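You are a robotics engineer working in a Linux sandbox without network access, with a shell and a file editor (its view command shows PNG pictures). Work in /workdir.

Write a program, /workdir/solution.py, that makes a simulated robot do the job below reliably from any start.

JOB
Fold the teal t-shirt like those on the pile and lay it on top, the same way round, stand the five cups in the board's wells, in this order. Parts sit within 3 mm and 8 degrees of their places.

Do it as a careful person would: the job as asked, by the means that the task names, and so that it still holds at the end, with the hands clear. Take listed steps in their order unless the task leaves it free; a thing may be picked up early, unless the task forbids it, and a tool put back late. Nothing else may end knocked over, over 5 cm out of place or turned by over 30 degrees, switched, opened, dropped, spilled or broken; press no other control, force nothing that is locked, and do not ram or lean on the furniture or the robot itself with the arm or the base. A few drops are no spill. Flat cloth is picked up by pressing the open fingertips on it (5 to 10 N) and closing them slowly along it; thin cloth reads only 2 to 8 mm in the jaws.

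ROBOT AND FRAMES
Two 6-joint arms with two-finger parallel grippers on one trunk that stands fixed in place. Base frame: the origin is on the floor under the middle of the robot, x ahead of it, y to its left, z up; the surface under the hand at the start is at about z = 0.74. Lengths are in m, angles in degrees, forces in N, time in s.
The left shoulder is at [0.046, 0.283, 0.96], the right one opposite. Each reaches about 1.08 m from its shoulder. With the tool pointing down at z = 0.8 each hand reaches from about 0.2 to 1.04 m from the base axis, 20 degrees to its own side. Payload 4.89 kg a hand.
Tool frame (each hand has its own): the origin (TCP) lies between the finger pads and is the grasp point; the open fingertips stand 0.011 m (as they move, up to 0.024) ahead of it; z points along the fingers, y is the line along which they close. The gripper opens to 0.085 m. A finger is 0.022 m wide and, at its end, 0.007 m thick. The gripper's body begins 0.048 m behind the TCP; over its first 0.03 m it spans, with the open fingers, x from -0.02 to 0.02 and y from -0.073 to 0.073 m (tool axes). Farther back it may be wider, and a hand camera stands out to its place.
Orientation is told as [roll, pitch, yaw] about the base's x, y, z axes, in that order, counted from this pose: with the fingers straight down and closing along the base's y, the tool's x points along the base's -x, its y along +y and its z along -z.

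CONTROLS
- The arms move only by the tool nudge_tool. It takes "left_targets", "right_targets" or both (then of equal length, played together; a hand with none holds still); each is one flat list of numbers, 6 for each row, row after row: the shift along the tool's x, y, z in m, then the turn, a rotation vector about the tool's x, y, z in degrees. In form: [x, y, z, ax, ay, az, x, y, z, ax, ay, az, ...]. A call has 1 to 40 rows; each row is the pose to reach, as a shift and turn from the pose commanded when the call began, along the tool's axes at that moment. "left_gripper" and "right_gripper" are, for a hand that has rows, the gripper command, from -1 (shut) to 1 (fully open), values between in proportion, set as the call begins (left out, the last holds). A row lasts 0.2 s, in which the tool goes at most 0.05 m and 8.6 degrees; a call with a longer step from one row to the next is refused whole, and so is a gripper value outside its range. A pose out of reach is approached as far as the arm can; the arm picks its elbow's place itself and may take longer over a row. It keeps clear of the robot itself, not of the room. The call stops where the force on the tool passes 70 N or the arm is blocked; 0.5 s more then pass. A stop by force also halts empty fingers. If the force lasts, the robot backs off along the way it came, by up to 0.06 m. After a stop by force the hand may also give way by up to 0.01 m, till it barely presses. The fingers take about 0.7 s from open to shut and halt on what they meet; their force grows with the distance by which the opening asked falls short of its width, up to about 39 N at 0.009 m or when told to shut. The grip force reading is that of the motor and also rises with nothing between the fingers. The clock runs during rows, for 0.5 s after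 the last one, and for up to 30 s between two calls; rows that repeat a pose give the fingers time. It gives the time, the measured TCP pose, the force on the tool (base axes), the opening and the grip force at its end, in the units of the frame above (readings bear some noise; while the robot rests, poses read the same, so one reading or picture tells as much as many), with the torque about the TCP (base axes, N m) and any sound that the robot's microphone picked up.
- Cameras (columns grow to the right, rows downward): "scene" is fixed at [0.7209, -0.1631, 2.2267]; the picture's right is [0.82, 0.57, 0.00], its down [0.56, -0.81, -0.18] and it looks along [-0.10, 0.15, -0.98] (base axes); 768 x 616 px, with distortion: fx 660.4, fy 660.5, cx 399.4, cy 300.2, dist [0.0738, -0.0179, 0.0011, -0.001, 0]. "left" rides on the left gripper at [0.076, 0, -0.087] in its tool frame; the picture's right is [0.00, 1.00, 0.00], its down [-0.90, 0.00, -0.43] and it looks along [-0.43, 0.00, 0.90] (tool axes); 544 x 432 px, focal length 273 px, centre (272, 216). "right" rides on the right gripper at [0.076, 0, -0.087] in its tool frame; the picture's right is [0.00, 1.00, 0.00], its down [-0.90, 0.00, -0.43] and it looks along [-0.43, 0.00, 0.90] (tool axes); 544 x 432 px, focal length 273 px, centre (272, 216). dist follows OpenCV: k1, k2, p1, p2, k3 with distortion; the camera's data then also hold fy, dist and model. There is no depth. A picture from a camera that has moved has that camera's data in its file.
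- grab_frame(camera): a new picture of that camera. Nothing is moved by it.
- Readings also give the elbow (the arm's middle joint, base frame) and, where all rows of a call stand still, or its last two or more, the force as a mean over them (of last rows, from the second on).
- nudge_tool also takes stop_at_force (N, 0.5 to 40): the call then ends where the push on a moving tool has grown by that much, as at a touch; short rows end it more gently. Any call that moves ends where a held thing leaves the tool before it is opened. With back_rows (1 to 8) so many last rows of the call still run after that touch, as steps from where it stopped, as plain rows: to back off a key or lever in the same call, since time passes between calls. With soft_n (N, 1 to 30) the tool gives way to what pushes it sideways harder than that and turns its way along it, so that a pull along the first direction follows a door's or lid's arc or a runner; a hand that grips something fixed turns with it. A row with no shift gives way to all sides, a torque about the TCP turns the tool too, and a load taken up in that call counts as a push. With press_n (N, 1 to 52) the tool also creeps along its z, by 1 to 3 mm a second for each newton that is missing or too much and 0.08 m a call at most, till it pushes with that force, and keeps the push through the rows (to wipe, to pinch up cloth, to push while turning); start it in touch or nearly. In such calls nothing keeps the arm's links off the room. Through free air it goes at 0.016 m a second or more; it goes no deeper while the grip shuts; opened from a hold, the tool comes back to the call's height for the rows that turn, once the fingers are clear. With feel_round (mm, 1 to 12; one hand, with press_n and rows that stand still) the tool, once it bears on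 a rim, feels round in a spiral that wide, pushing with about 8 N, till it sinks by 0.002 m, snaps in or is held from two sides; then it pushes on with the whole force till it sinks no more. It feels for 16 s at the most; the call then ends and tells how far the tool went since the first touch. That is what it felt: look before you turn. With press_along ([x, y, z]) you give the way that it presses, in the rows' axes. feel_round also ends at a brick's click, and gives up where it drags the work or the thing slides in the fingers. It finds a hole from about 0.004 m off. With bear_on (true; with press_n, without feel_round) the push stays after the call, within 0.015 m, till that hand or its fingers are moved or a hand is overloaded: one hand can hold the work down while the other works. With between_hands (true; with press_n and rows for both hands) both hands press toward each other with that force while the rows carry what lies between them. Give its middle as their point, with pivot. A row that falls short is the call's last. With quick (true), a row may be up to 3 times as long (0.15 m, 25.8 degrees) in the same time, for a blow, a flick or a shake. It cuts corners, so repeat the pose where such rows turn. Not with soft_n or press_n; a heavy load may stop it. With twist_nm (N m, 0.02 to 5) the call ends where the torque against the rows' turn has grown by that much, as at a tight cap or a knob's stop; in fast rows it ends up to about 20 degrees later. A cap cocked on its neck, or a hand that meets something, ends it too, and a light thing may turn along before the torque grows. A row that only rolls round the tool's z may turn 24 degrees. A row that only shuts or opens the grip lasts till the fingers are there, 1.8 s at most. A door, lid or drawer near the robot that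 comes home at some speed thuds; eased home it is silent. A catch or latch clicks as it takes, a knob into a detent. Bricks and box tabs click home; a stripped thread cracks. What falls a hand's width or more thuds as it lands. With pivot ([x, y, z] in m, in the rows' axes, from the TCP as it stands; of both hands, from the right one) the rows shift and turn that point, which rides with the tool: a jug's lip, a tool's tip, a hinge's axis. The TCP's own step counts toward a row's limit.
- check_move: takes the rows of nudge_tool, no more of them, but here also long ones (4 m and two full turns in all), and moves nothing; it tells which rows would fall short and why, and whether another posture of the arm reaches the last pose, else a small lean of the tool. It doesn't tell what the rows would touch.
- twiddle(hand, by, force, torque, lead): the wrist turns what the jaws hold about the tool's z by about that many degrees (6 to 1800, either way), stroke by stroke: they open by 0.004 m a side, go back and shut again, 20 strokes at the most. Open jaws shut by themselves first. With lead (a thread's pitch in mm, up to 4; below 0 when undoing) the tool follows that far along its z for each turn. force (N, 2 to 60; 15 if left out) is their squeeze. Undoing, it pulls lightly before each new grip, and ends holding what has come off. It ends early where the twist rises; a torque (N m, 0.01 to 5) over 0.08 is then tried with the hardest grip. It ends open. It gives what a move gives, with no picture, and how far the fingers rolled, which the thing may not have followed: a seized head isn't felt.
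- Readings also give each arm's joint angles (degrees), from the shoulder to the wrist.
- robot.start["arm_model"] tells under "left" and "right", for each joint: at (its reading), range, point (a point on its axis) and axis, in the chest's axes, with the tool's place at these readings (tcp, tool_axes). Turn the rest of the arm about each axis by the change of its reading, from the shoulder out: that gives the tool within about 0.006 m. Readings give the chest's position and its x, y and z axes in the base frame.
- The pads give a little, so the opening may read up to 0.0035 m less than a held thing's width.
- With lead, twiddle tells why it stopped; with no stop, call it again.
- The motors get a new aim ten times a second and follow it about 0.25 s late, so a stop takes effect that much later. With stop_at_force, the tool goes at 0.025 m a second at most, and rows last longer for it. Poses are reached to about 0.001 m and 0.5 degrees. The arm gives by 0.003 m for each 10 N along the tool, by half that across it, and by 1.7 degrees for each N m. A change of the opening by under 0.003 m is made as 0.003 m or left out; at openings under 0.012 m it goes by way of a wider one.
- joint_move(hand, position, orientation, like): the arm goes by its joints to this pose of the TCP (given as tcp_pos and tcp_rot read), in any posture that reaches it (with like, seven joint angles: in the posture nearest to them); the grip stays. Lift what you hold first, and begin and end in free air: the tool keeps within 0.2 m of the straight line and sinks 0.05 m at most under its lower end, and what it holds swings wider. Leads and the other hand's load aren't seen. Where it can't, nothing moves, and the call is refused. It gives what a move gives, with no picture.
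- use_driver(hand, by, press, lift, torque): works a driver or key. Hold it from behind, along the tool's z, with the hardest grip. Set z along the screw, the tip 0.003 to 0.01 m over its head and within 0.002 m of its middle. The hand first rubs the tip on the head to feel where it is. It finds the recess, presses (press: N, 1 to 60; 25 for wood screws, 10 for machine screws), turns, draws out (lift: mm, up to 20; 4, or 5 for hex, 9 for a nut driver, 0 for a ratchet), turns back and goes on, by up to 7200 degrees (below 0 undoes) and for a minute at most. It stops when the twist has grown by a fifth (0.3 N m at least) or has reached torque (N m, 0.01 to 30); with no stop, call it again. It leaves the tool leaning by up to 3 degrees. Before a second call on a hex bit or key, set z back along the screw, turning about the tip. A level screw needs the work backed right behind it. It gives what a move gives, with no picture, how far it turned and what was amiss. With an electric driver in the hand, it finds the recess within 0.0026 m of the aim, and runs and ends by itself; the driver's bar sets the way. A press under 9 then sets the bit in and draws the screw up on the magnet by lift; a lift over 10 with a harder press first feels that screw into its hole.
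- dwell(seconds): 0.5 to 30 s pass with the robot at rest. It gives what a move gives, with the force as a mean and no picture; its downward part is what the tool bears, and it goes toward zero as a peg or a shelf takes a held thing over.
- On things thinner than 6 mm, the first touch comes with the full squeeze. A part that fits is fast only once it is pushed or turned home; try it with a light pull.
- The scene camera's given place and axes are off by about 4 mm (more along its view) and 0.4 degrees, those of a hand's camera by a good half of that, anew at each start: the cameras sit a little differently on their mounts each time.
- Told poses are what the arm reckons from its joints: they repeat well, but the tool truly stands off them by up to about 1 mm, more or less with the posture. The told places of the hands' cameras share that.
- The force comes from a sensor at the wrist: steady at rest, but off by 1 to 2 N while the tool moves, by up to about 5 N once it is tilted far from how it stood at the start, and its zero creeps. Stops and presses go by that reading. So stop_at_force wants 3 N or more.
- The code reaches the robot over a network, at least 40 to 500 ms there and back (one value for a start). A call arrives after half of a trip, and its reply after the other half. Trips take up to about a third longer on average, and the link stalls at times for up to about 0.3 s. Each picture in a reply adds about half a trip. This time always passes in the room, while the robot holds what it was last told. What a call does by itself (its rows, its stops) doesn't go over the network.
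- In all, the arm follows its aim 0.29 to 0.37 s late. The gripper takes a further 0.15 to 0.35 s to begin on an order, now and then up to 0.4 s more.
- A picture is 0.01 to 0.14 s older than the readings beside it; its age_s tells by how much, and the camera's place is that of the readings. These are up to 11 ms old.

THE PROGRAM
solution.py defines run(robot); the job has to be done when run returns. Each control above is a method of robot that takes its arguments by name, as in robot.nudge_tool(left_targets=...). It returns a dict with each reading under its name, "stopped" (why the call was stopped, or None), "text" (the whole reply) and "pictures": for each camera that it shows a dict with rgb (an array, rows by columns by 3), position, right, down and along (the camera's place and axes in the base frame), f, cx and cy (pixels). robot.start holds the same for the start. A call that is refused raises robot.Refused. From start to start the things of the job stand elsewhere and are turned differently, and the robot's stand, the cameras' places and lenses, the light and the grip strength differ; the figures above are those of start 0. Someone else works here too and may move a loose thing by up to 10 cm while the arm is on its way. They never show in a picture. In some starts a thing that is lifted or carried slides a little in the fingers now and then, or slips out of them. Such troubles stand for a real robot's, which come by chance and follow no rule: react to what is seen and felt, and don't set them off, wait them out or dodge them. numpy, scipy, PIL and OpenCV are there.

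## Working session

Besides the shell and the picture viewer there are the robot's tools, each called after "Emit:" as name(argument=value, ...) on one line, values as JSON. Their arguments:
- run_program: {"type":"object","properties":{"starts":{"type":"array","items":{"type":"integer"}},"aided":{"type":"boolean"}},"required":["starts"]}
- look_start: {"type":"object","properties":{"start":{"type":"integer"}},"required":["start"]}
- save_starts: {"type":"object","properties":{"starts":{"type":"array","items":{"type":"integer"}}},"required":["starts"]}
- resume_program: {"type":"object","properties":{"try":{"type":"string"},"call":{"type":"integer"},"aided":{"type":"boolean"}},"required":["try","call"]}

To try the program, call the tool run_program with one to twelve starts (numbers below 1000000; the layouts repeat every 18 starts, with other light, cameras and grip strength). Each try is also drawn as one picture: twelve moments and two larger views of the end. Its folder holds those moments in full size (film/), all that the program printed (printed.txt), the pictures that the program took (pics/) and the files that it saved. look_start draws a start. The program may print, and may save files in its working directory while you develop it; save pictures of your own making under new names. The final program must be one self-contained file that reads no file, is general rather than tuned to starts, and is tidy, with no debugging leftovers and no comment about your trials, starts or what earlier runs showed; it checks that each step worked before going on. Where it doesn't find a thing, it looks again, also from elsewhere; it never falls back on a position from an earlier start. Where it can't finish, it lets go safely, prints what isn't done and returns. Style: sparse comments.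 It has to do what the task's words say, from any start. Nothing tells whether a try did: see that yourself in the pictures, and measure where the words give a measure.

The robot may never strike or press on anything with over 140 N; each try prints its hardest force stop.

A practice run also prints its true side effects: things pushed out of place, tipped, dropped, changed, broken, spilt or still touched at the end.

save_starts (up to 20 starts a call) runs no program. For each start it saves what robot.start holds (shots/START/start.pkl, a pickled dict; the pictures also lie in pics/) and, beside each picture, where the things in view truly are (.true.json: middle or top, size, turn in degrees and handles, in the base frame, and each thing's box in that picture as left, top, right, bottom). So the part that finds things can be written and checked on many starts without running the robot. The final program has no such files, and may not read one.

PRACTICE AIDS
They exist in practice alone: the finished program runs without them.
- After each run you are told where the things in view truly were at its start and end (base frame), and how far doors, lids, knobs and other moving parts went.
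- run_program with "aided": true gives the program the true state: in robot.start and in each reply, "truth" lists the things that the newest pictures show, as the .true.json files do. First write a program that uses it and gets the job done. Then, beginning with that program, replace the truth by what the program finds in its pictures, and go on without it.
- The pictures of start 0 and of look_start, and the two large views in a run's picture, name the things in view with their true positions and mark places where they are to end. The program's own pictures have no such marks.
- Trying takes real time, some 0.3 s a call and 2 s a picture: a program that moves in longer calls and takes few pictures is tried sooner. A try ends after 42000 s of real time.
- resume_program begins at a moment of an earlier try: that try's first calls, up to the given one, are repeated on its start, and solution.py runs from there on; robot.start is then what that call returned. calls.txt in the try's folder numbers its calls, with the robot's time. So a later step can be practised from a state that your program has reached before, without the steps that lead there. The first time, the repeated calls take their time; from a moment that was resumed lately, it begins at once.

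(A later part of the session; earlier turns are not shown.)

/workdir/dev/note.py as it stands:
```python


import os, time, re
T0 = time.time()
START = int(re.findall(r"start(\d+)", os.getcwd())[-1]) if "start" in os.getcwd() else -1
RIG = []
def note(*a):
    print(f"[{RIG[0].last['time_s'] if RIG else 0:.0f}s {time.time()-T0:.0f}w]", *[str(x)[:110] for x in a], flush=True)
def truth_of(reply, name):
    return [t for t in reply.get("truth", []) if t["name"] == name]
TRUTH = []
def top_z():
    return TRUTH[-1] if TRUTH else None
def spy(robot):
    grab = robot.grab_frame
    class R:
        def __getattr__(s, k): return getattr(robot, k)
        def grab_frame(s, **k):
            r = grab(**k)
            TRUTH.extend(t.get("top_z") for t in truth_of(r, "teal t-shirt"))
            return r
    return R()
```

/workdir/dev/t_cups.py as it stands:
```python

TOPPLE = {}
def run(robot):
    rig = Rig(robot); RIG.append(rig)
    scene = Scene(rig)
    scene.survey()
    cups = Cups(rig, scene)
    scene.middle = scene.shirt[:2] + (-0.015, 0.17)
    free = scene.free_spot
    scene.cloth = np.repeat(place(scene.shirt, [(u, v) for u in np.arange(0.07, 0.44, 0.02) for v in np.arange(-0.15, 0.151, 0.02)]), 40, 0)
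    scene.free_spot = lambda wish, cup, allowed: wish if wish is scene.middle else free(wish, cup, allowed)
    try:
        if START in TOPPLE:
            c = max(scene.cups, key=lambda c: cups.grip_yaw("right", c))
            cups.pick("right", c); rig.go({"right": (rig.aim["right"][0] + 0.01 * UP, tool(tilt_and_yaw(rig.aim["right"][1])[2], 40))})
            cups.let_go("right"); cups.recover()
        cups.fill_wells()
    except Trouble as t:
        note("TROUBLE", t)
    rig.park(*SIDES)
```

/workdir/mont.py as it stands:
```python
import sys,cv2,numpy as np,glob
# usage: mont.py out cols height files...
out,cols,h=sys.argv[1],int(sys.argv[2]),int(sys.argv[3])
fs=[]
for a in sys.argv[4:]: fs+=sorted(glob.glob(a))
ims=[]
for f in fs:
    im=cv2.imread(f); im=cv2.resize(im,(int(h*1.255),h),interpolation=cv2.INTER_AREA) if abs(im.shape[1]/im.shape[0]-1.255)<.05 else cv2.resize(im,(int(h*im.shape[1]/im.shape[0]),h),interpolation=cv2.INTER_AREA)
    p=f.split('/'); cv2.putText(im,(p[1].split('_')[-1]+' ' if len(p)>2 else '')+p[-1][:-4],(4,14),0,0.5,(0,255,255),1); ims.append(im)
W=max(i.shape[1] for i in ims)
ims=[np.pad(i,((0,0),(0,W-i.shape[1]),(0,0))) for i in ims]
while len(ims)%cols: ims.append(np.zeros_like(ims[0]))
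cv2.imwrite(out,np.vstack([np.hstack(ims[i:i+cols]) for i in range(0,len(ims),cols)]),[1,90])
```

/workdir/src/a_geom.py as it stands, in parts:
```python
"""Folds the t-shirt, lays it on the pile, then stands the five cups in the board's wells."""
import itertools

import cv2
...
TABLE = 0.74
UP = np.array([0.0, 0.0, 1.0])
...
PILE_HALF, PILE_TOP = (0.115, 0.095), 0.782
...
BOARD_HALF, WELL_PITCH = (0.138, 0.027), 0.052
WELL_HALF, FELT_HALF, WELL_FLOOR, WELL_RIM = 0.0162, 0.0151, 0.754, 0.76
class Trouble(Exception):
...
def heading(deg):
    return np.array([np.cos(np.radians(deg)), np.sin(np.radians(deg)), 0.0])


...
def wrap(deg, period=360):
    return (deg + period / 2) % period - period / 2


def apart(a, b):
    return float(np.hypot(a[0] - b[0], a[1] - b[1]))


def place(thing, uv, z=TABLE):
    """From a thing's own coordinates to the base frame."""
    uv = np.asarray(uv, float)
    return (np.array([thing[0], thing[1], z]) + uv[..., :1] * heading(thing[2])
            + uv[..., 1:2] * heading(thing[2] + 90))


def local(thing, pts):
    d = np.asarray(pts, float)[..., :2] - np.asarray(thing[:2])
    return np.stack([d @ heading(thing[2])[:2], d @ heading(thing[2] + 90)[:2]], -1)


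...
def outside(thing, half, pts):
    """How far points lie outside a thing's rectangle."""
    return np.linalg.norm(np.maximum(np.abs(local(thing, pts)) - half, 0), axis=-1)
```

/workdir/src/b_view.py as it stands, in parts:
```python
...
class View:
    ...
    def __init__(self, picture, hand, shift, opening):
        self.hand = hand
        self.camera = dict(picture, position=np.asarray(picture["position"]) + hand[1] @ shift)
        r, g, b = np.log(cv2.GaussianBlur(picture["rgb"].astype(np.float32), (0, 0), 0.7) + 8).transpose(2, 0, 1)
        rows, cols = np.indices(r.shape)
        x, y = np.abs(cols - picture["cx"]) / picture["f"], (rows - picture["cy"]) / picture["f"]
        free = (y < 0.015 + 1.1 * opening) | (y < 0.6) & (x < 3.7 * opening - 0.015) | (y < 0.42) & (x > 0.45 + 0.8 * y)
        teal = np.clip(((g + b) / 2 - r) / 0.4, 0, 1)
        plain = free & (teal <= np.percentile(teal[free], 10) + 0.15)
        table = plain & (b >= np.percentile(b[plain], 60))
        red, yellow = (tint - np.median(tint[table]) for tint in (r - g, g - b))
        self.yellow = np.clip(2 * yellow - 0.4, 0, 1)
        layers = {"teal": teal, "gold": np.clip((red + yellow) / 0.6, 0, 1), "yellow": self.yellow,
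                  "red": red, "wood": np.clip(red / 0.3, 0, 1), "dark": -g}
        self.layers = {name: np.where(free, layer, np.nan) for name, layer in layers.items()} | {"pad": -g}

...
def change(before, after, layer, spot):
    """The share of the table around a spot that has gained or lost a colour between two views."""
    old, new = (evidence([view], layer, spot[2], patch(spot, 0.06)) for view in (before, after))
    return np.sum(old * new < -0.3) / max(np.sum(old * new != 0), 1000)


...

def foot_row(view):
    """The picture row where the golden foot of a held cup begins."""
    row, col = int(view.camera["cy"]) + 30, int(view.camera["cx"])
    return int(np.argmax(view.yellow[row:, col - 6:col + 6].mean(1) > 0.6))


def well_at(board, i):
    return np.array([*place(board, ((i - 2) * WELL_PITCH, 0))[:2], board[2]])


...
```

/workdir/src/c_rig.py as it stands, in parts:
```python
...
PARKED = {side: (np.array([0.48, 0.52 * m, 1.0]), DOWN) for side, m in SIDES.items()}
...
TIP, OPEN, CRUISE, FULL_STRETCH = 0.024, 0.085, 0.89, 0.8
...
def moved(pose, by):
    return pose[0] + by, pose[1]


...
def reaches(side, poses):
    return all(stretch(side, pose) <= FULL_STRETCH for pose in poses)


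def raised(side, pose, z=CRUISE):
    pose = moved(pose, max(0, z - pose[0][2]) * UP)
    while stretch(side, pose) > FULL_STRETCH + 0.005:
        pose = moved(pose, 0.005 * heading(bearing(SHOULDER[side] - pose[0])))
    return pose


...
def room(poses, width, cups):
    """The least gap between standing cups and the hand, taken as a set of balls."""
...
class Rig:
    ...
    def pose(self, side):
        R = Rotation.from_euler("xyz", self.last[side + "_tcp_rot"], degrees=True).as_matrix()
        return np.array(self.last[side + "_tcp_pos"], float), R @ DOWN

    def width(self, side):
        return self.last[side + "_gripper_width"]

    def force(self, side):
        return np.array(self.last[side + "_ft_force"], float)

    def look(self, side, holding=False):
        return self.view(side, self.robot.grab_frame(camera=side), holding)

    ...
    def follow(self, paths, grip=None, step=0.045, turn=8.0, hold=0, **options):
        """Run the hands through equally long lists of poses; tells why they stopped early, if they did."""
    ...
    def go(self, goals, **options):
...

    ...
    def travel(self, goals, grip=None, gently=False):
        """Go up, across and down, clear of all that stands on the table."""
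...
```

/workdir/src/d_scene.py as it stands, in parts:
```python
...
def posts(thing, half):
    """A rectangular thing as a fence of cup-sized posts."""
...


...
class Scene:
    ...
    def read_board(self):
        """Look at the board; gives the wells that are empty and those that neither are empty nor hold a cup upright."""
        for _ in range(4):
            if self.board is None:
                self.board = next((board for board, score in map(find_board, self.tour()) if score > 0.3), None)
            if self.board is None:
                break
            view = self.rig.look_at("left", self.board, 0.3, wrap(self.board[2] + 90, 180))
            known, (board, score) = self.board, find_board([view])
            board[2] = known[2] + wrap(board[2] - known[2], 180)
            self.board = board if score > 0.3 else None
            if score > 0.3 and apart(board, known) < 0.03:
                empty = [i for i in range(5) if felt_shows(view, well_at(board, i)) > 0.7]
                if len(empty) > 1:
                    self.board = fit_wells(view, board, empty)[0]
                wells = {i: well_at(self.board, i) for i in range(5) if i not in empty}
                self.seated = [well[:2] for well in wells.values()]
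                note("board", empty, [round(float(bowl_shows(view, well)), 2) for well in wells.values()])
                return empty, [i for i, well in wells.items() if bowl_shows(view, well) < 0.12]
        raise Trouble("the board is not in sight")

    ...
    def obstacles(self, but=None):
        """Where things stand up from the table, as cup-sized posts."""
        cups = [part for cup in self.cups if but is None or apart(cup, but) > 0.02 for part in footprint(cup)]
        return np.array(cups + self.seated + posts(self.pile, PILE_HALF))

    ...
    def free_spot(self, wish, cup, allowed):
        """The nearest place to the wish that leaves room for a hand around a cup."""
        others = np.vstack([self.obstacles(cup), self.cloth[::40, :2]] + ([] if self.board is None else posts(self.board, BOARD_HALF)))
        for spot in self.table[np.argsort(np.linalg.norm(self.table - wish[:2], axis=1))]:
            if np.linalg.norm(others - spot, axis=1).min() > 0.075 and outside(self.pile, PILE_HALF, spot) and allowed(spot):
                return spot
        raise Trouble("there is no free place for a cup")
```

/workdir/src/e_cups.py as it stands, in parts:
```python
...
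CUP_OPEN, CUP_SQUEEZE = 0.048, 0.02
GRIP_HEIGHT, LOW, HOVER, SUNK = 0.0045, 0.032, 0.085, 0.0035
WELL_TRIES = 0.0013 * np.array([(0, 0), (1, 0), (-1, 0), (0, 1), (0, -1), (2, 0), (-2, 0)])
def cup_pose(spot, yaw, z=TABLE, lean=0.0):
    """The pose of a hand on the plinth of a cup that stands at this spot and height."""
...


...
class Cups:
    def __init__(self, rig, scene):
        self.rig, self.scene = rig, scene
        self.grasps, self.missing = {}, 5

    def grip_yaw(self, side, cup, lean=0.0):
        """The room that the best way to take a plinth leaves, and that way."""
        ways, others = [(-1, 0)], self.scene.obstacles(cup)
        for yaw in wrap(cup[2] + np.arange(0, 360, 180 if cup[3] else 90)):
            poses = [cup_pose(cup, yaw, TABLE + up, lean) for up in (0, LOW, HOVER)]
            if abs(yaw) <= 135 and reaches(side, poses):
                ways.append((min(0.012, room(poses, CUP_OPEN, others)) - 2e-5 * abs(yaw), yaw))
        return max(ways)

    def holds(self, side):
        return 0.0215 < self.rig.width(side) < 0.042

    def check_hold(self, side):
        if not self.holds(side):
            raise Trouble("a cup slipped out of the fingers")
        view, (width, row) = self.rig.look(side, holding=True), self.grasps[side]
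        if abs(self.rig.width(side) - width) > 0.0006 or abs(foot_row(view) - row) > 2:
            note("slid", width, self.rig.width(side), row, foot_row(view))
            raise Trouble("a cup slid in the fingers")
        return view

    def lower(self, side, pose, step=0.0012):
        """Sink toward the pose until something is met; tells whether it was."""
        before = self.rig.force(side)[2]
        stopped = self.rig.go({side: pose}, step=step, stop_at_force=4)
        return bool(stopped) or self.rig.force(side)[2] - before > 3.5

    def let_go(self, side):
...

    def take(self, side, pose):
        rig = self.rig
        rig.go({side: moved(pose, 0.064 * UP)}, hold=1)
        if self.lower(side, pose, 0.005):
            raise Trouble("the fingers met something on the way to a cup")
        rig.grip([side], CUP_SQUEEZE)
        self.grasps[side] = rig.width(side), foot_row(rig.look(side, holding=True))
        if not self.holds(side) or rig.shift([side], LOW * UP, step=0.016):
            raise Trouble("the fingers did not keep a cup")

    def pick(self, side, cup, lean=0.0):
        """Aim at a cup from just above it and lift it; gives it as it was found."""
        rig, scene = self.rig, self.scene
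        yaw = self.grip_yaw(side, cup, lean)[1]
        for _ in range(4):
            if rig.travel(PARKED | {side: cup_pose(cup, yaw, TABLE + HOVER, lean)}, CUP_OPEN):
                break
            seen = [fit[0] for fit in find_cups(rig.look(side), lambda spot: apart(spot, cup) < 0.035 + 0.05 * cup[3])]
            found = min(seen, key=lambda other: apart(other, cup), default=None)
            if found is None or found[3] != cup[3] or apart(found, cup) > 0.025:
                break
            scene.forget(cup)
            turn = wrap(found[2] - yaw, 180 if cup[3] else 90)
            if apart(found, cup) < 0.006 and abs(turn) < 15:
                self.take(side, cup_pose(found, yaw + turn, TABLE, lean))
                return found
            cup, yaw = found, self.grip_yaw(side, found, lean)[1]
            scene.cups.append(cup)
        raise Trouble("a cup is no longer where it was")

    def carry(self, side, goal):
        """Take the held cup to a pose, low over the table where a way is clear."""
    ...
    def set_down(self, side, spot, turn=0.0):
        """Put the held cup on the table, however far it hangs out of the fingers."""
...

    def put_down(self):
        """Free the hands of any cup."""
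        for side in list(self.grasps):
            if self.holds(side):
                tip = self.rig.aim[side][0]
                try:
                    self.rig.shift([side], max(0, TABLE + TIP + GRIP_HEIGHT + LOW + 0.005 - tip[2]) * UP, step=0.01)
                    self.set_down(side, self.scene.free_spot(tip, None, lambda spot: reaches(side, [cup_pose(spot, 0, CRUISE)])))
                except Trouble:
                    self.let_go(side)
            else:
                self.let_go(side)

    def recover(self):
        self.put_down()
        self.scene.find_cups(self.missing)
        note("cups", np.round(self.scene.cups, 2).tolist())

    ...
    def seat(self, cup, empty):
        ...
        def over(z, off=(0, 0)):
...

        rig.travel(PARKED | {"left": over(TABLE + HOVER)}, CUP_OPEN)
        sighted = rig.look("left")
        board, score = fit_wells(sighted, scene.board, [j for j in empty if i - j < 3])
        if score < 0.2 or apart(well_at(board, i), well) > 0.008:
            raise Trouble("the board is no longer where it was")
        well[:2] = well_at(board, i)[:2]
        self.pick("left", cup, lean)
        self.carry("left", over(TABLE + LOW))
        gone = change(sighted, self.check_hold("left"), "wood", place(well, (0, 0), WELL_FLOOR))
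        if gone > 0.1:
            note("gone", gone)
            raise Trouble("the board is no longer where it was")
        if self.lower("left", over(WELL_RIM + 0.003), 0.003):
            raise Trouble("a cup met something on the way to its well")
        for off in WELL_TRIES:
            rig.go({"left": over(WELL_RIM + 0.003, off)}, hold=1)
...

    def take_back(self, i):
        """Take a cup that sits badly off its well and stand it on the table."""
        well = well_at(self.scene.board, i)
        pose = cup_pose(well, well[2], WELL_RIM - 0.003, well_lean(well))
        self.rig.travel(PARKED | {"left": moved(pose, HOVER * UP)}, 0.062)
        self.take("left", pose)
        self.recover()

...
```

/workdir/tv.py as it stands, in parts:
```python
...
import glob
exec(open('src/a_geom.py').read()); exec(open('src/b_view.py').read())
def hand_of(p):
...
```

```bash
cd /workdir && sed -n 1,3p runs/025_start5/calls.txt | cut -c1-250; ls runs/025_start5/pics | grep png | head -60 | tr '\n' ' '; cat runs/025_start5/pics/001*.json | head -c 900; echo; cat off.py
```

```text
1 1.9 s nudge_tool
2 2.0 s grab_frame
3 2.4 s grab_frame
000_left.png 000_right.png 000_scene.png 002_left.png 003_right.png 005_left.png 006_right.png 009_left.png 010_right.png 013_left.png 016_left.png 021_left.png 027_left.png 031_left.png 042_left.png 043_right.png 046_left.png 047_right.png 050_left.png 054_left.png 058_left.png 064_left.png 068_left.png 073_left.png 079_left.png 082_left.png 087_left.png 092_left.png 097_left.png 107_left.png 108_right.png 111_left.png 112_right.png 114_left.png 118_left.png 122_left.png 127_left.png 131_left.png 135_left.png 141_left.png 144_right.png 149_right.png 161_left.png 165_left.png 170_left.png 173_left.png 181_left.png 182_right.png 184_left.png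 185_right.png 188_left.png 190_left.png 193_left.png 197_left.png 201_left.png 202_right.png 204_left.png 205_right.png 207_left.png 211_left.png 
# offline helpers: replay the survey on saved pictures
import sys,time,glob,os
from top import load
from lay import layouts
for f in sorted(glob.glob('/workdir/src/[a-f]_*.py')): exec(open(f).read())
note=lambda *a:None
def hand_of(p):
    A=np.array([[0,1,0],[-.903,0,-.4297],[-.4297,0,.903]]).T
    R=np.array([p['right'],p['down'],p['along']]).T@A.T
    R=Rotation.from_matrix(R).as_matrix()
    return p['position']-R@[0.076,0,-0.0863],R
def view(f,shift=np.zeros(3),w=.085):
    p=load(f); return View(p,hand_of(p),shift,w)
def pics(d,side): return sorted(glob.glob(f'{d}/pics/*_{side}.png'))
def mounts(d):
    return {s:mount_shift([view(f) for f in pics(d,s)[:2]],.0853)[0] for s in SIDES}
def survey_views(d):
    M=mounts(d)
    return [view(pics(d,s)[i],M[s]) for i in (2,3) for s in SIDES],M
L=layouts()cat: 'runs/025_start5/pics/001*.json': No such file or directory
```

```bash
cd /workdir && cd runs/025_start5/pics && cd /workdir && python3 mont.py v/a.jpg 4 330 runs/025_start5/pics/{027,031,068,073,079,092,097,170,173}_left.png runs/025_start39/pics/0{3,4}*_left.png | head; ls runs/025_start39/pics | grep "^0[345].*png"
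```

```text
035_left.png
040_left.png
045_left.png
048_left.png
```

View /workdir/v/a.jpg

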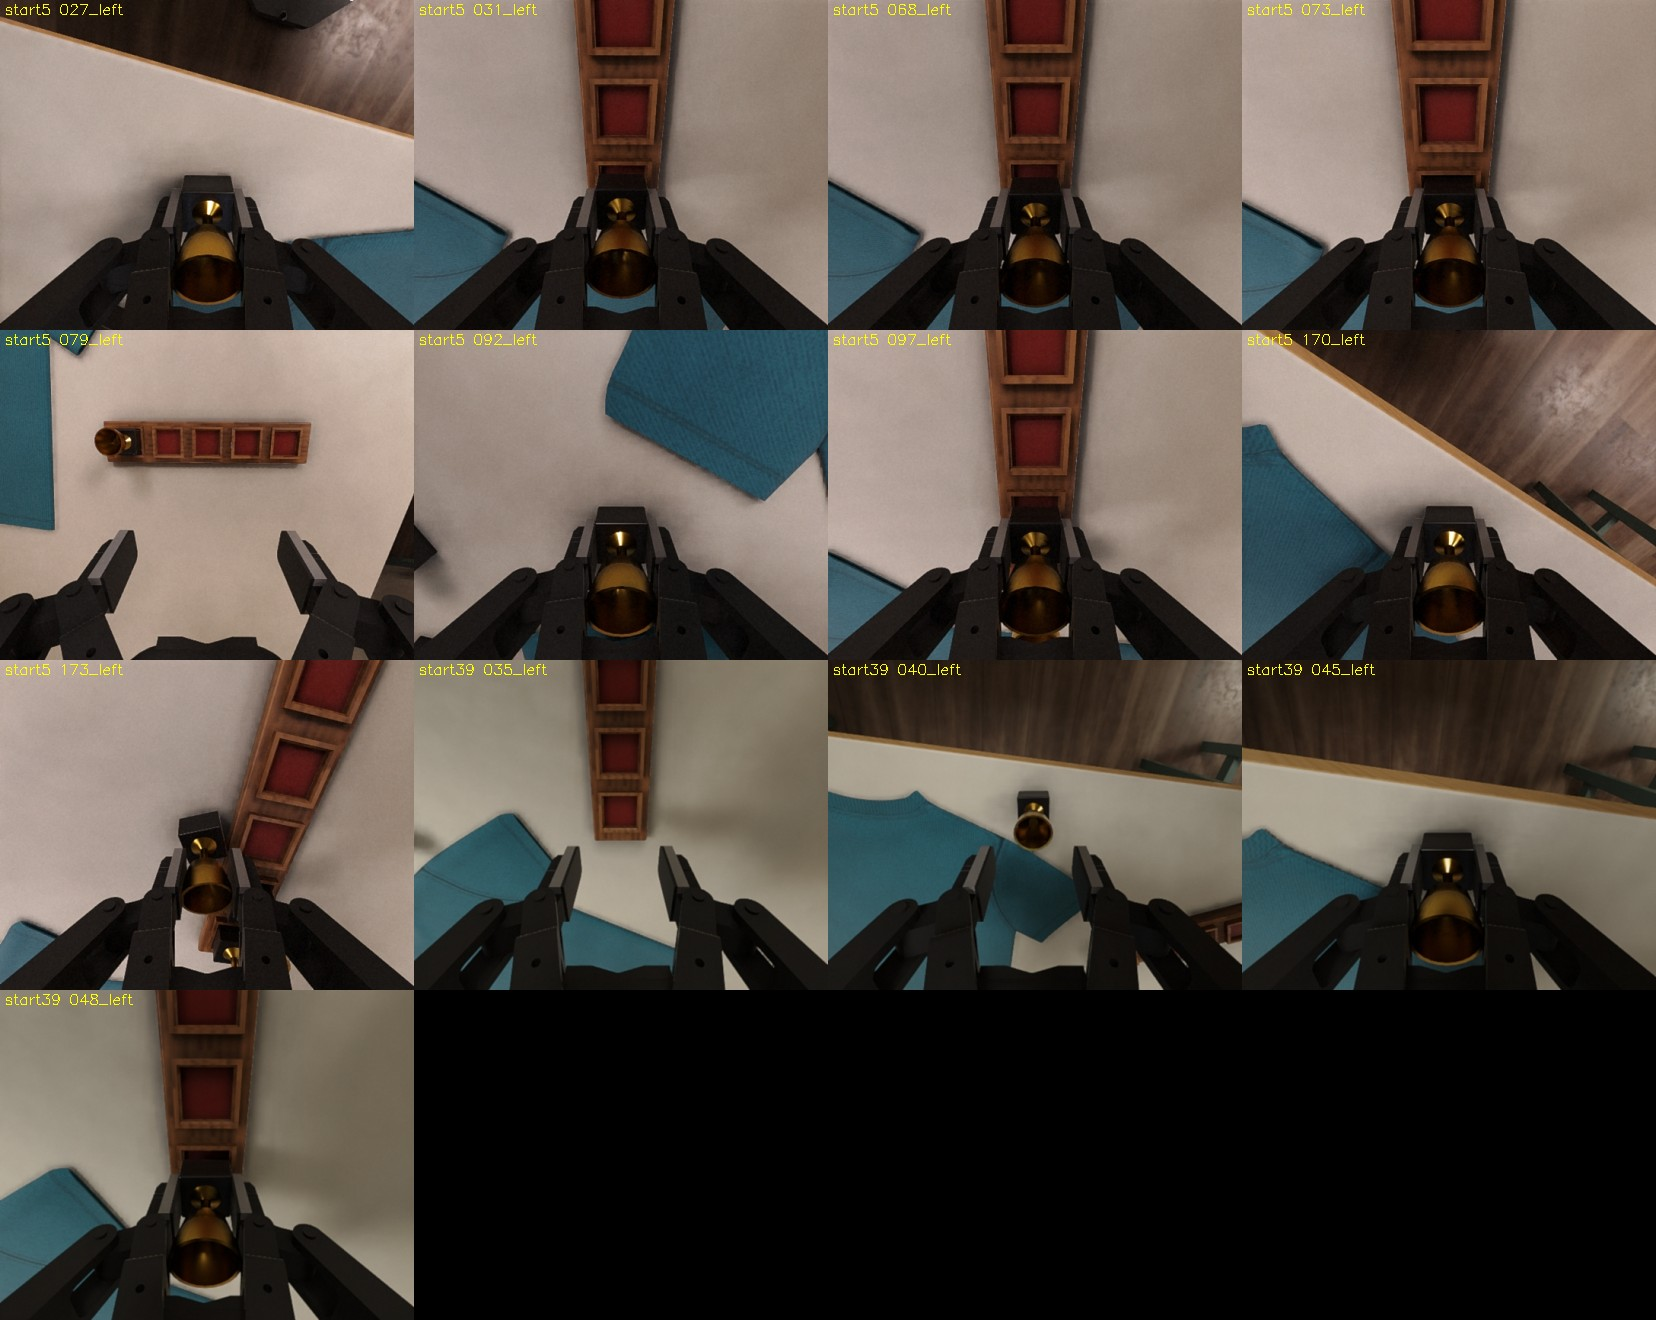

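```bash
cd /workdir && python3 mont.py v/a.jpg 3 400 runs/025_start5/pics/{190,193,197,201}_left.png $(ls runs/025_start37/pics/*_left.png | sed -n '12,13p;16,17p;18p')
```

```text
(no output)
```

View /workdir/v/a.jpg

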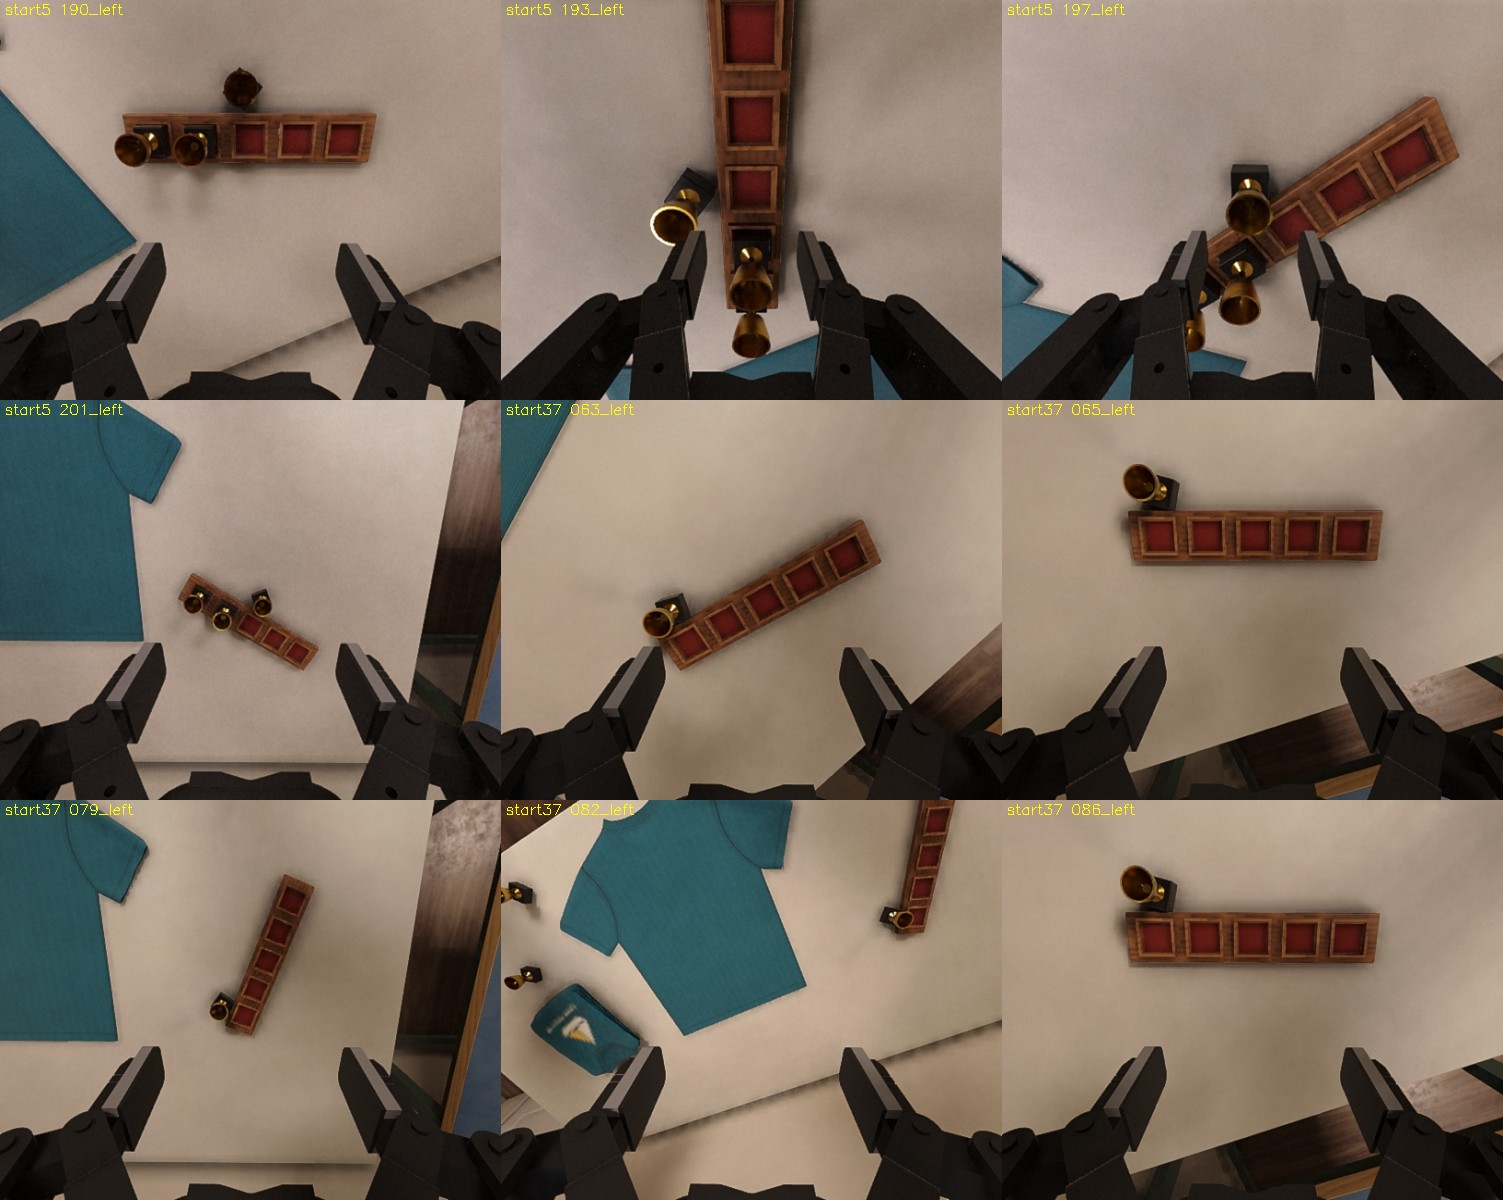

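```bash
cd /workdir && python3 - <<'EOF'
import re
p='src/e_cups.py'; s=open(p).read()
def rep(a,b,cnt=1):
    global s
    assert s.count(a)>=1,a
    s=s.replace(a,b,cnt)
rep("GRIP_HEIGHT, LOW, HOVER, SUNK = 0.0045, 0.032, 0.085, 0.0035","GRIP_HEIGHT, LOW, HOVER, SUNK, BESIDE = 0.0045, 0.032, 0.085, 0.0035, 0.068")
rep("self.grasps, self.missing = {}, 5","self.grasps, self.failed, self.missing = {}, [], 5")
rep("""                ways.append((min(0.012, room(poses, CUP_OPEN, others)) - 2e-5 * abs(yaw), yaw))
""","""                failed = sum(apart(cup, spot) < 0.02 and abs(wrap(yaw - way)) < 30 for spot, way in self.failed)
                ways.append((min(0.012, room(poses, CUP_OPEN, others)) - 2e-5 * abs(yaw) - 0.005 * failed, yaw))
""")
rep(s[s.index("    def check_hold"):s.index("    def lower")],'''    def check_hold(self, side):
        if abs(self.rig.width(side) - self.grasps[side]) > 0.0006:
            raise Trouble("a cup slipped in the fingers")

''')
rep("self.grasps[side] = rig.width(side), foot_row(rig.look(side, holding=True))","self.grasps[side] = rig.width(side)")
rep("""        for _ in range(4):
            if rig.travel(PARKED | {side: cup_pose(cup, yaw, TABLE + HOVER, lean)}, CUP_OPEN):""","""        self.failed.append((cup, yaw))
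        for _ in range(4):
            if rig.travel(PARKED | {side: cup_pose(cup, yaw, TABLE + HOVER, lean)}, CUP_OPEN):""")
rep("""                self.take(side, cup_pose(found, yaw + turn, TABLE, lean))
""","""                self.take(side, cup_pose(found, yaw + turn, TABLE, lean))
                self.failed.pop()
""")
rep(s[s.index("    def put_down"):s.index("    def recover")],'''    def beside_board(self, pose):
        board = self.scene.board
        if board is None or outside(board, BOARD_HALF, pose[0]) > 0.03:
            return pose
        across = np.copysign(BESIDE, local(board, self.scene.middle)[1]) - local(board, pose[0])[1]
        return moved(pose, across * heading(board[2] + 90))

    def put_down(self):
        """Free the hands of any cup."""
        rig = self.rig
        for side in list(self.grasps):
            if self.holds(side):
                clear = raised(side, rig.aim[side], TABLE + TIP + GRIP_HEIGHT + LOW + 0.005)
                rig.follow({side: [clear, self.beside_board(clear)]}, step=0.015)
                with contextlib.suppress(Trouble):
                    spot = self.scene.free_spot(rig.aim[side][0], None, lambda s: reaches(side, [cup_pose(s, 0, CRUISE)]))
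                    self.set_down(side, spot)
            if side in self.grasps:
                self.let_go(side)

''')
rep(s[s.index('        self.carry("left", over(TABLE + LOW))'):s.index("    def take_back")],'''        self.carry("left", self.beside_board(over(TABLE + LOW)))
        self.check_hold("left")
        rig.go({"left": over(TABLE + LOW, (0, 0.007))}, step=0.025, hold=1)
        self.check_hold("left")
        gone = change(sighted, rig.look("left", holding=True), "wood", place(well, (0, 0), WELL_FLOOR))
        # The cup may hang lower than it was gripped, so the rim's height is felt.
        if gone > 0.1 or not self.lower("left", over(WELL_RIM - SUNK, (0, 0.007))):
            note("gone", gone)
            raise Trouble("the board is no longer where it was")
        rim = WELL_RIM + rig.pose("left")[0][2] - over(WELL_RIM)[0][2]
        for off in WELL_TRIES:
            lifted = moved(rig.aim["left"], (over(rim + 0.003)[0][2] - rig.aim["left"][0][2]) * UP)
            rig.follow({"left": [lifted, over(rim + 0.003, off)]}, hold=2)
            self.check_hold("left")
            missed = self.lower("left", over(rim - SUNK, off))
            note("tap", i, missed, round(gone, 2), round(float(rig.force("left")[2]), 1), round(1000 * (rim - WELL_RIM), 1))
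            if not missed:
                return self.let_go("left")
        raise Trouble("a cup would not sink into its well")

''')
open(p,'w').write(s)
p='src/b_view.py'; s=open(p).read()
rep(s[s.index("def foot_row"):s.index("def well_at")],"")
rep("""        self.yellow = np.clip(2 * yellow - 0.4, 0, 1)
""","")
rep('"yellow": self.yellow,','"yellow": np.clip(2 * yellow - 0.4, 0, 1),')
open(p,'w').write(s)
p='src/a_geom.py'; s=open(p).read()
rep("import itertools\n","import contextlib\nimport itertools\n")
open(p,'w').write(s)
p='src/d_scene.py'; s=open(p).read()
rep("""        return np.array(cups + self.seated + posts(self.pile, PILE_HALF))""","""        board = [] if self.board is None else posts(self.board, BOARD_HALF)
        return np.array(cups + self.seated + board + posts(self.pile, PILE_HALF))""")
rep("others = np.vstack([self.obstacles(cup), self.cloth[::40, :2]] + ([] if self.board is None else posts(self.board, BOARD_HALF)))","others = np.vstack([self.obstacles(cup), self.cloth[::40, :2]])")
open(p,'w').write(s)
EOF
./mks.sh dev/note.py dev/t_cups.py
```

```text
built
```

Emit:
run_program(starts=[5,37,39,103], aided=true)

```text
start 5: the program ran to its end; ended at 287 s after 165 calls; force stops 0; side effects: none; picture: runs/026_start5/film.png
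truly, at the start (base frame, m): teal t-shirt middle [0.684, 0.05, 0.742], its own corners (two of the hem, then the upper outer ends) [[0.916, 0.216, 0.742], [0.915, -0.117, 0.742], [0.569, -0.203, 0.743], [0.569, 0.302, 0.743]], the middle of its top edge [0.481, 0.05, 0.742], 100% lying open; prize board middle [0.749, 0.432, 0.75], turned -172.0 degrees; prize cup middle [0.672, -0.459, 0.771], turned -148.0 degrees; prize cup middle [0.494, -0.184, 0.771], turned -74.0 degrees; prize cup middle [0.643, -0.239, 0.771], turned 59.0 degrees; prize cup middle [0.578, -0.373, 0.771], turned -13.0 degrees; prize cup middle [0.55, -0.438, 0.771], turned 40.0 degrees
truly, at the end (base frame, m): teal t-shirt middle [0.679, 0.077, 0.745], its own corners (two of the hem, then the upper outer ends) [[0.918, 0.211, 0.742], [0.88, -0.121, 0.742], [0.535, 0.003, 0.754], [0.57, 0.305, 0.742]], the middle of its top edge [0.508, 0.11, 0.742], 85% lying open; prize board middle [0.749, 0.431, 0.75], turned -172.0 degrees; prize cup middle [0.749, 0.431, 0.785], turned -172.0 degrees; prize cup middle [0.764, 0.329, 0.785], turned -172.0 degrees; prize cup middle [0.757, 0.38, 0.785], turned 8.0 degrees; prize cup middle [0.734, 0.533, 0.785], turned -172.0 degrees; prize cup middle [0.741, 0.482, 0.785], turned -82.0 degrees
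[12s 19w] board [0, 1, 2, 3, 4] []
[46s 51w] tap 4 False 0.0 -0.1 -0.2
[52s 57w] board [0, 1, 2, 3] [0.49]
[84s 88w] tap 3 False 0.0 0.1 1.6
[90s 94w] board [0, 1, 2] [0.64, 0.51]
[149s 190w] tap 2 False 0.0 -0.2 -0.1
[155s 196w] board [0, 1] [0.63, 0.55, 0.45]
[214s 252w] tap 1 False 0.0 -0.4 0.7
[220s 258w] board [0] [0.34, 0.53, 0.62, 0.69]
[279s 334w] tap 0 False 0.0 -0.4 0.1
[285s 339w] board [] [0.35, 0.38, 0.57, 0.71, 0.71]

start 37: the program ran to its end; ended at 427 s after 261 calls; force stops 0; side effects: none; picture: runs/026_start37/film.png
truly, at the start (base frame, m): teal t-shirt middle [0.684, 0.0, 0.742], its own corners (two of the hem, then the upper outer ends) [[0.916, 0.166, 0.742], [0.915, -0.167, 0.742], [0.569, -0.253, 0.743], [0.569, 0.252, 0.743]], the middle of its top edge [0.481, 0.0, 0.742], 100% lying open; prize board middle [0.714, 0.39, 0.75], turned -142.0 degrees; prize cup middle [0.494, -0.275, 0.771], turned -141.0 degrees; prize cup middle [0.628, -0.385, 0.771], turned 145.0 degrees; prize cup middle [0.54, -0.357, 0.771], turned -99.0 degrees; prize cup middle [0.583, -0.543, 0.771], turned -109.0 degrees; prize cup middle [0.547, -0.48, 0.771], turned -103.0 degrees; folded teal t-shirt middle [0.807, -0.363, 0.771], turned -77.0 degrees; folded teal t-shirt middle [0.803, -0.37, 0.75], turned -79.0 degrees
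truly, at the end (base frame, m): teal t-shirt middle [0.684, 0.0, 0.742], its own corners (two of the hem, then the upper outer ends) [[0.916, 0.166, 0.742], [0.915, -0.167, 0.742], [0.569, -0.253, 0.743], [0.569, 0.252, 0.743]], the middle of its top edge [0.481, 0.0, 0.742], 100% lying open; prize board middle [0.721, 0.394, 0.75], turned -144.0 degrees; prize cup middle [0.72, 0.393, 0.785], turned 126.0 degrees; prize cup middle [0.661, 0.479, 0.785], turned 126.0 degrees; prize cup middle [0.781, 0.31, 0.785], turned -144.0 degrees; prize cup middle [0.691, 0.436, 0.785], turned -144.0 degrees; prize cup middle [0.751, 0.352, 0.785], turned -144.0 degrees; folded teal t-shirt middle [0.807, -0.363, 0.771], turned -77.0 degrees; folded teal t-shirt middle [0.803, -0.37, 0.75], turned -79.0 degrees
[12s 19w] board [0, 1, 2, 3, 4] []
[63s 68w] tap 4 False 0.0 -0.8 3.2
[68s 74w] board [0, 1, 2, 3] [0.54]
[121s 125w] tap 3 False 0.0 -0.7 -0.1
[126s 130w] board [0, 1, 2] [0.46, 0.58]
[178s 184w] tap 2 False 0.0 -0.7 0.1
[183s 190w] board [0, 1] [0.42, 0.39, 0.53]
[238s 241w] tap 1 False 0.0 -0.9 -0.4
[243s 247w] board [0] [0.48, 0.58, 0.33, 0.46]
[288s 293w] a cup slipped in the fingers 0.0165 0.0479 stopped in row 4 (left hand): the held thing left the tool; the commanded pose is now the measured one
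[307s 329w] cups []
[319s 337w] board [] [0.03, 0.28, 0.33, 0.53, 0.65]
[319s 337w] amiss [0]
[341s 364w] cups [[0.55, 0.4, 35.85, 1.0]]
[348s 369w] board [0] [0.28, 0.23, 0.51, 0.65]
[393s 411w] board [0] [0.2, 0.22, 0.42, 0.62]
[420s 436w] tap 0 False 0.0 -0.8 0.2
[425s 441w] board [] [0.33, 0.24, 0.3, 0.47, 0.62]

start 39: the program ran to its end; ended at 314 s after 187 calls; force stops 0; side effects: none; picture: runs/026_start39/film.png
truly, at the start (base frame, m): teal t-shirt middle [0.734, 0.05, 0.742], its own corners (two of the hem, then the upper outer ends) [[0.966, 0.216, 0.742], [0.965, -0.117, 0.742], [0.619, -0.203, 0.743], [0.619, 0.302, 0.743]], the middle of its top edge [0.531, 0.05, 0.742], 100% lying open; prize board middle [0.67, 0.46, 0.75], turned -150.0 degrees; prize cup middle [0.523, -0.281, 0.771], turned -171.0 degrees; prize cup middle [0.642, -0.251, 0.771], turned -22.0 degrees; prize cup middle [0.58, -0.388, 0.771], turned 98.0 degrees; prize cup middle [0.588, -0.26, 0.771], turned -173.0 degrees; prize cup middle [0.615, -0.503, 0.771], turned 32.0 degrees; folded teal t-shirt middle [0.817, -0.274, 0.771], turned -89.0 degrees; folded teal t-shirt middle [0.812, -0.28, 0.75], turned -92.0 degrees
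truly, at the end (base frame, m): teal t-shirt middle [0.734, 0.05, 0.742], its own corners (two of the hem, then the upper outer ends) [[0.966, 0.216, 0.742], [0.965, -0.117, 0.742], [0.619, -0.203, 0.743], [0.619, 0.302, 0.743]], the middle of its top edge [0.531, 0.05, 0.742], 100% lying open; prize board middle [0.67, 0.46, 0.75], turned -150.0 degrees; prize cup middle [0.695, 0.415, 0.785], turned 120.0 degrees; prize cup middle [0.67, 0.46, 0.785], turned -59.0 degrees; prize cup middle [0.644, 0.505, 0.785], turned 30.0 degrees; prize cup middle [0.722, 0.37, 0.785], turned 120.0 degrees; prize cup middle [0.618, 0.55, 0.785], turned -61.0 degrees
[11s 19w] board [0, 1, 2, 3, 4] []
[64s 71w] tap 4 False 0.0 -0.6 0.0
[70s 76w] board [0, 1, 2, 3] [0.48]
[125s 131w] tap 3 False 0.0 -1.0 0.7
[131s 138w] board [0, 1, 2] [0.5, 0.56]
[185s 191w] tap 2 False 0.0 -0.7 0.1
[190s 196w] board [0, 1] [0.56, 0.49, 0.5]
[244s 251w] tap 1 False 0.0 -0.8 -0.2
[250s 256w] board [0] [0.33, 0.32, 0.54, 0.57]
[306s 312w] tap 0 False 0.0 -0.3 0.3
[312s 317w] board [] [0.32, 0.33, 0.44, 0.59, 0.51]

start 103: the program ran to its end; ended at 296 s after 172 calls; force stops 0; side effects: none; picture: runs/026_start103/film.png
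truly, at the start (base frame, m): teal t-shirt middle [0.734, 0.1, 0.742], its own corners (two of the hem, then the upper outer ends) [[0.966, 0.266, 0.742], [0.965, -0.067, 0.742], [0.619, -0.153, 0.743], [0.619, 0.352, 0.743]], the middle of its top edge [0.531, 0.1, 0.742], 100% lying open; prize board middle [0.792, 0.492, 0.75], turned -137.0 degrees; prize cup middle [0.549, -0.14, 0.771], turned 135.0 degrees; prize cup middle [0.624, -0.285, 0.771], turned -11.0 degrees; prize cup middle [0.563, -0.453, 0.771], turned 107.0 degrees; prize cup middle [0.513, -0.382, 0.771], turned -13.0 degrees; prize cup middle [0.531, -0.299, 0.771], turned -127.0 degrees; folded teal t-shirt middle [0.806, -0.279, 0.771], turned -64.0 degrees; folded teal t-shirt middle [0.803, -0.287, 0.75], turned -67.0 degrees
truly, at the end (base frame, m): teal t-shirt middle [0.734, 0.1, 0.742], its own corners (two of the hem, then the upper outer ends) [[0.966, 0.266, 0.742], [0.965, -0.067, 0.742], [0.617, -0.15, 0.742], [0.619, 0.352, 0.742]], the middle of its top edge [0.533, 0.1, 0.742], 100% lying open; prize board middle [0.793, 0.492, 0.75], turned -136.0 degrees; prize cup middle [0.865, 0.417, 0.785], turned 43.0 degrees; prize cup middle [0.828, 0.454, 0.785], turned -46.0 degrees; prize cup middle [0.756, 0.531, 0.785], turned 44.0 degrees; prize cup middle [0.793, 0.493, 0.785], turned -46.0 degrees; prize cup middle [0.721, 0.567, 0.785], turned -136.0 degrees
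[11s 18w] board [0, 1, 2, 3, 4] []
[43s 48w] tap 4 False 0.0 -0.3 2.5
[49s 53w] board [0, 1, 2, 3] [0.6]
[105s 106w] tap 3 False 0.0 -0.3 0.2
[111s 112w] board [0, 1, 2] [0.31, 0.57]
[169s 168w] tap 2 False 0.0 -0.5 0.6
[174s 173w] board [0, 1] [0.41, 0.36, 0.61]
[232s 230w] tap 1 False 0.0 0.2 0.1
[238s 235w] board [0] [0.44, 0.43, 0.34, 0.64]
[288s 299w] tap 0 False 0.0 0.1 0.2
[294s 304w] board [] [0.68, 0.47, 0.43, 0.4, 0.66]
```

```bash
cd /workdir && ls runs/026_start37/pics/*_left.png | tail -24 | tr '\n' ' '; python3 mont.py v/a.jpg 4 300 $(ls runs/026_start37/pics/*_left.png | tail -22 | head -20); sed -n 165,182p runs/026_start37/calls.txt | tr '\n' ';'
```

```text
runs/026_start37/pics/119_left.png runs/026_start37/pics/124_left.png runs/026_start37/pics/132_left.png runs/026_start37/pics/141_left.png runs/026_start37/pics/160_left.png runs/026_start37/pics/164_left.png runs/026_start37/pics/172_left.png runs/026_start37/pics/181_left.png runs/026_start37/pics/199_left.png runs/026_start37/pics/203_left.png runs/026_start37/pics/214_left.png runs/026_start37/pics/217_left.png runs/026_start37/pics/221_left.png runs/026_start37/pics/224_left.png runs/026_start37/pics/228_left.png runs/026_start37/pics/243_left.png runs/026_start37/pics/246_left.png runs/026_start37/pics/249_left.png runs/026_start37/pics/252_left.png runs/026_start37/pics/276_left.png runs/026_start37/pics/280_left.png runs/026_start37/pics/284_left.png runs/026_start37/pics/291_left.png runs/026_start37/pics/300_left.png 165 270.7 s nudge_tool;166 271.7 s nudge_tool;167 271.8 s grab_frame;168 272.8 s nudge_tool;169 274.4 s nudge_tool;170 275.5 s nudge_tool;171 275.5 s grab_frame;172 276.9 s nudge_tool;173 280.1 s nudge_tool;174 281.8 s nudge_tool;175 283.1 s nudge_tool;176 286.3 s nudge_tool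;177 288.0 s nudge_tool;178 289.3 s nudge_tool;179 290.3 s nudge_tool;180 291.8 s nudge_tool;181 291.9 s grab_frame;182 292.0 s grab_frame;
```

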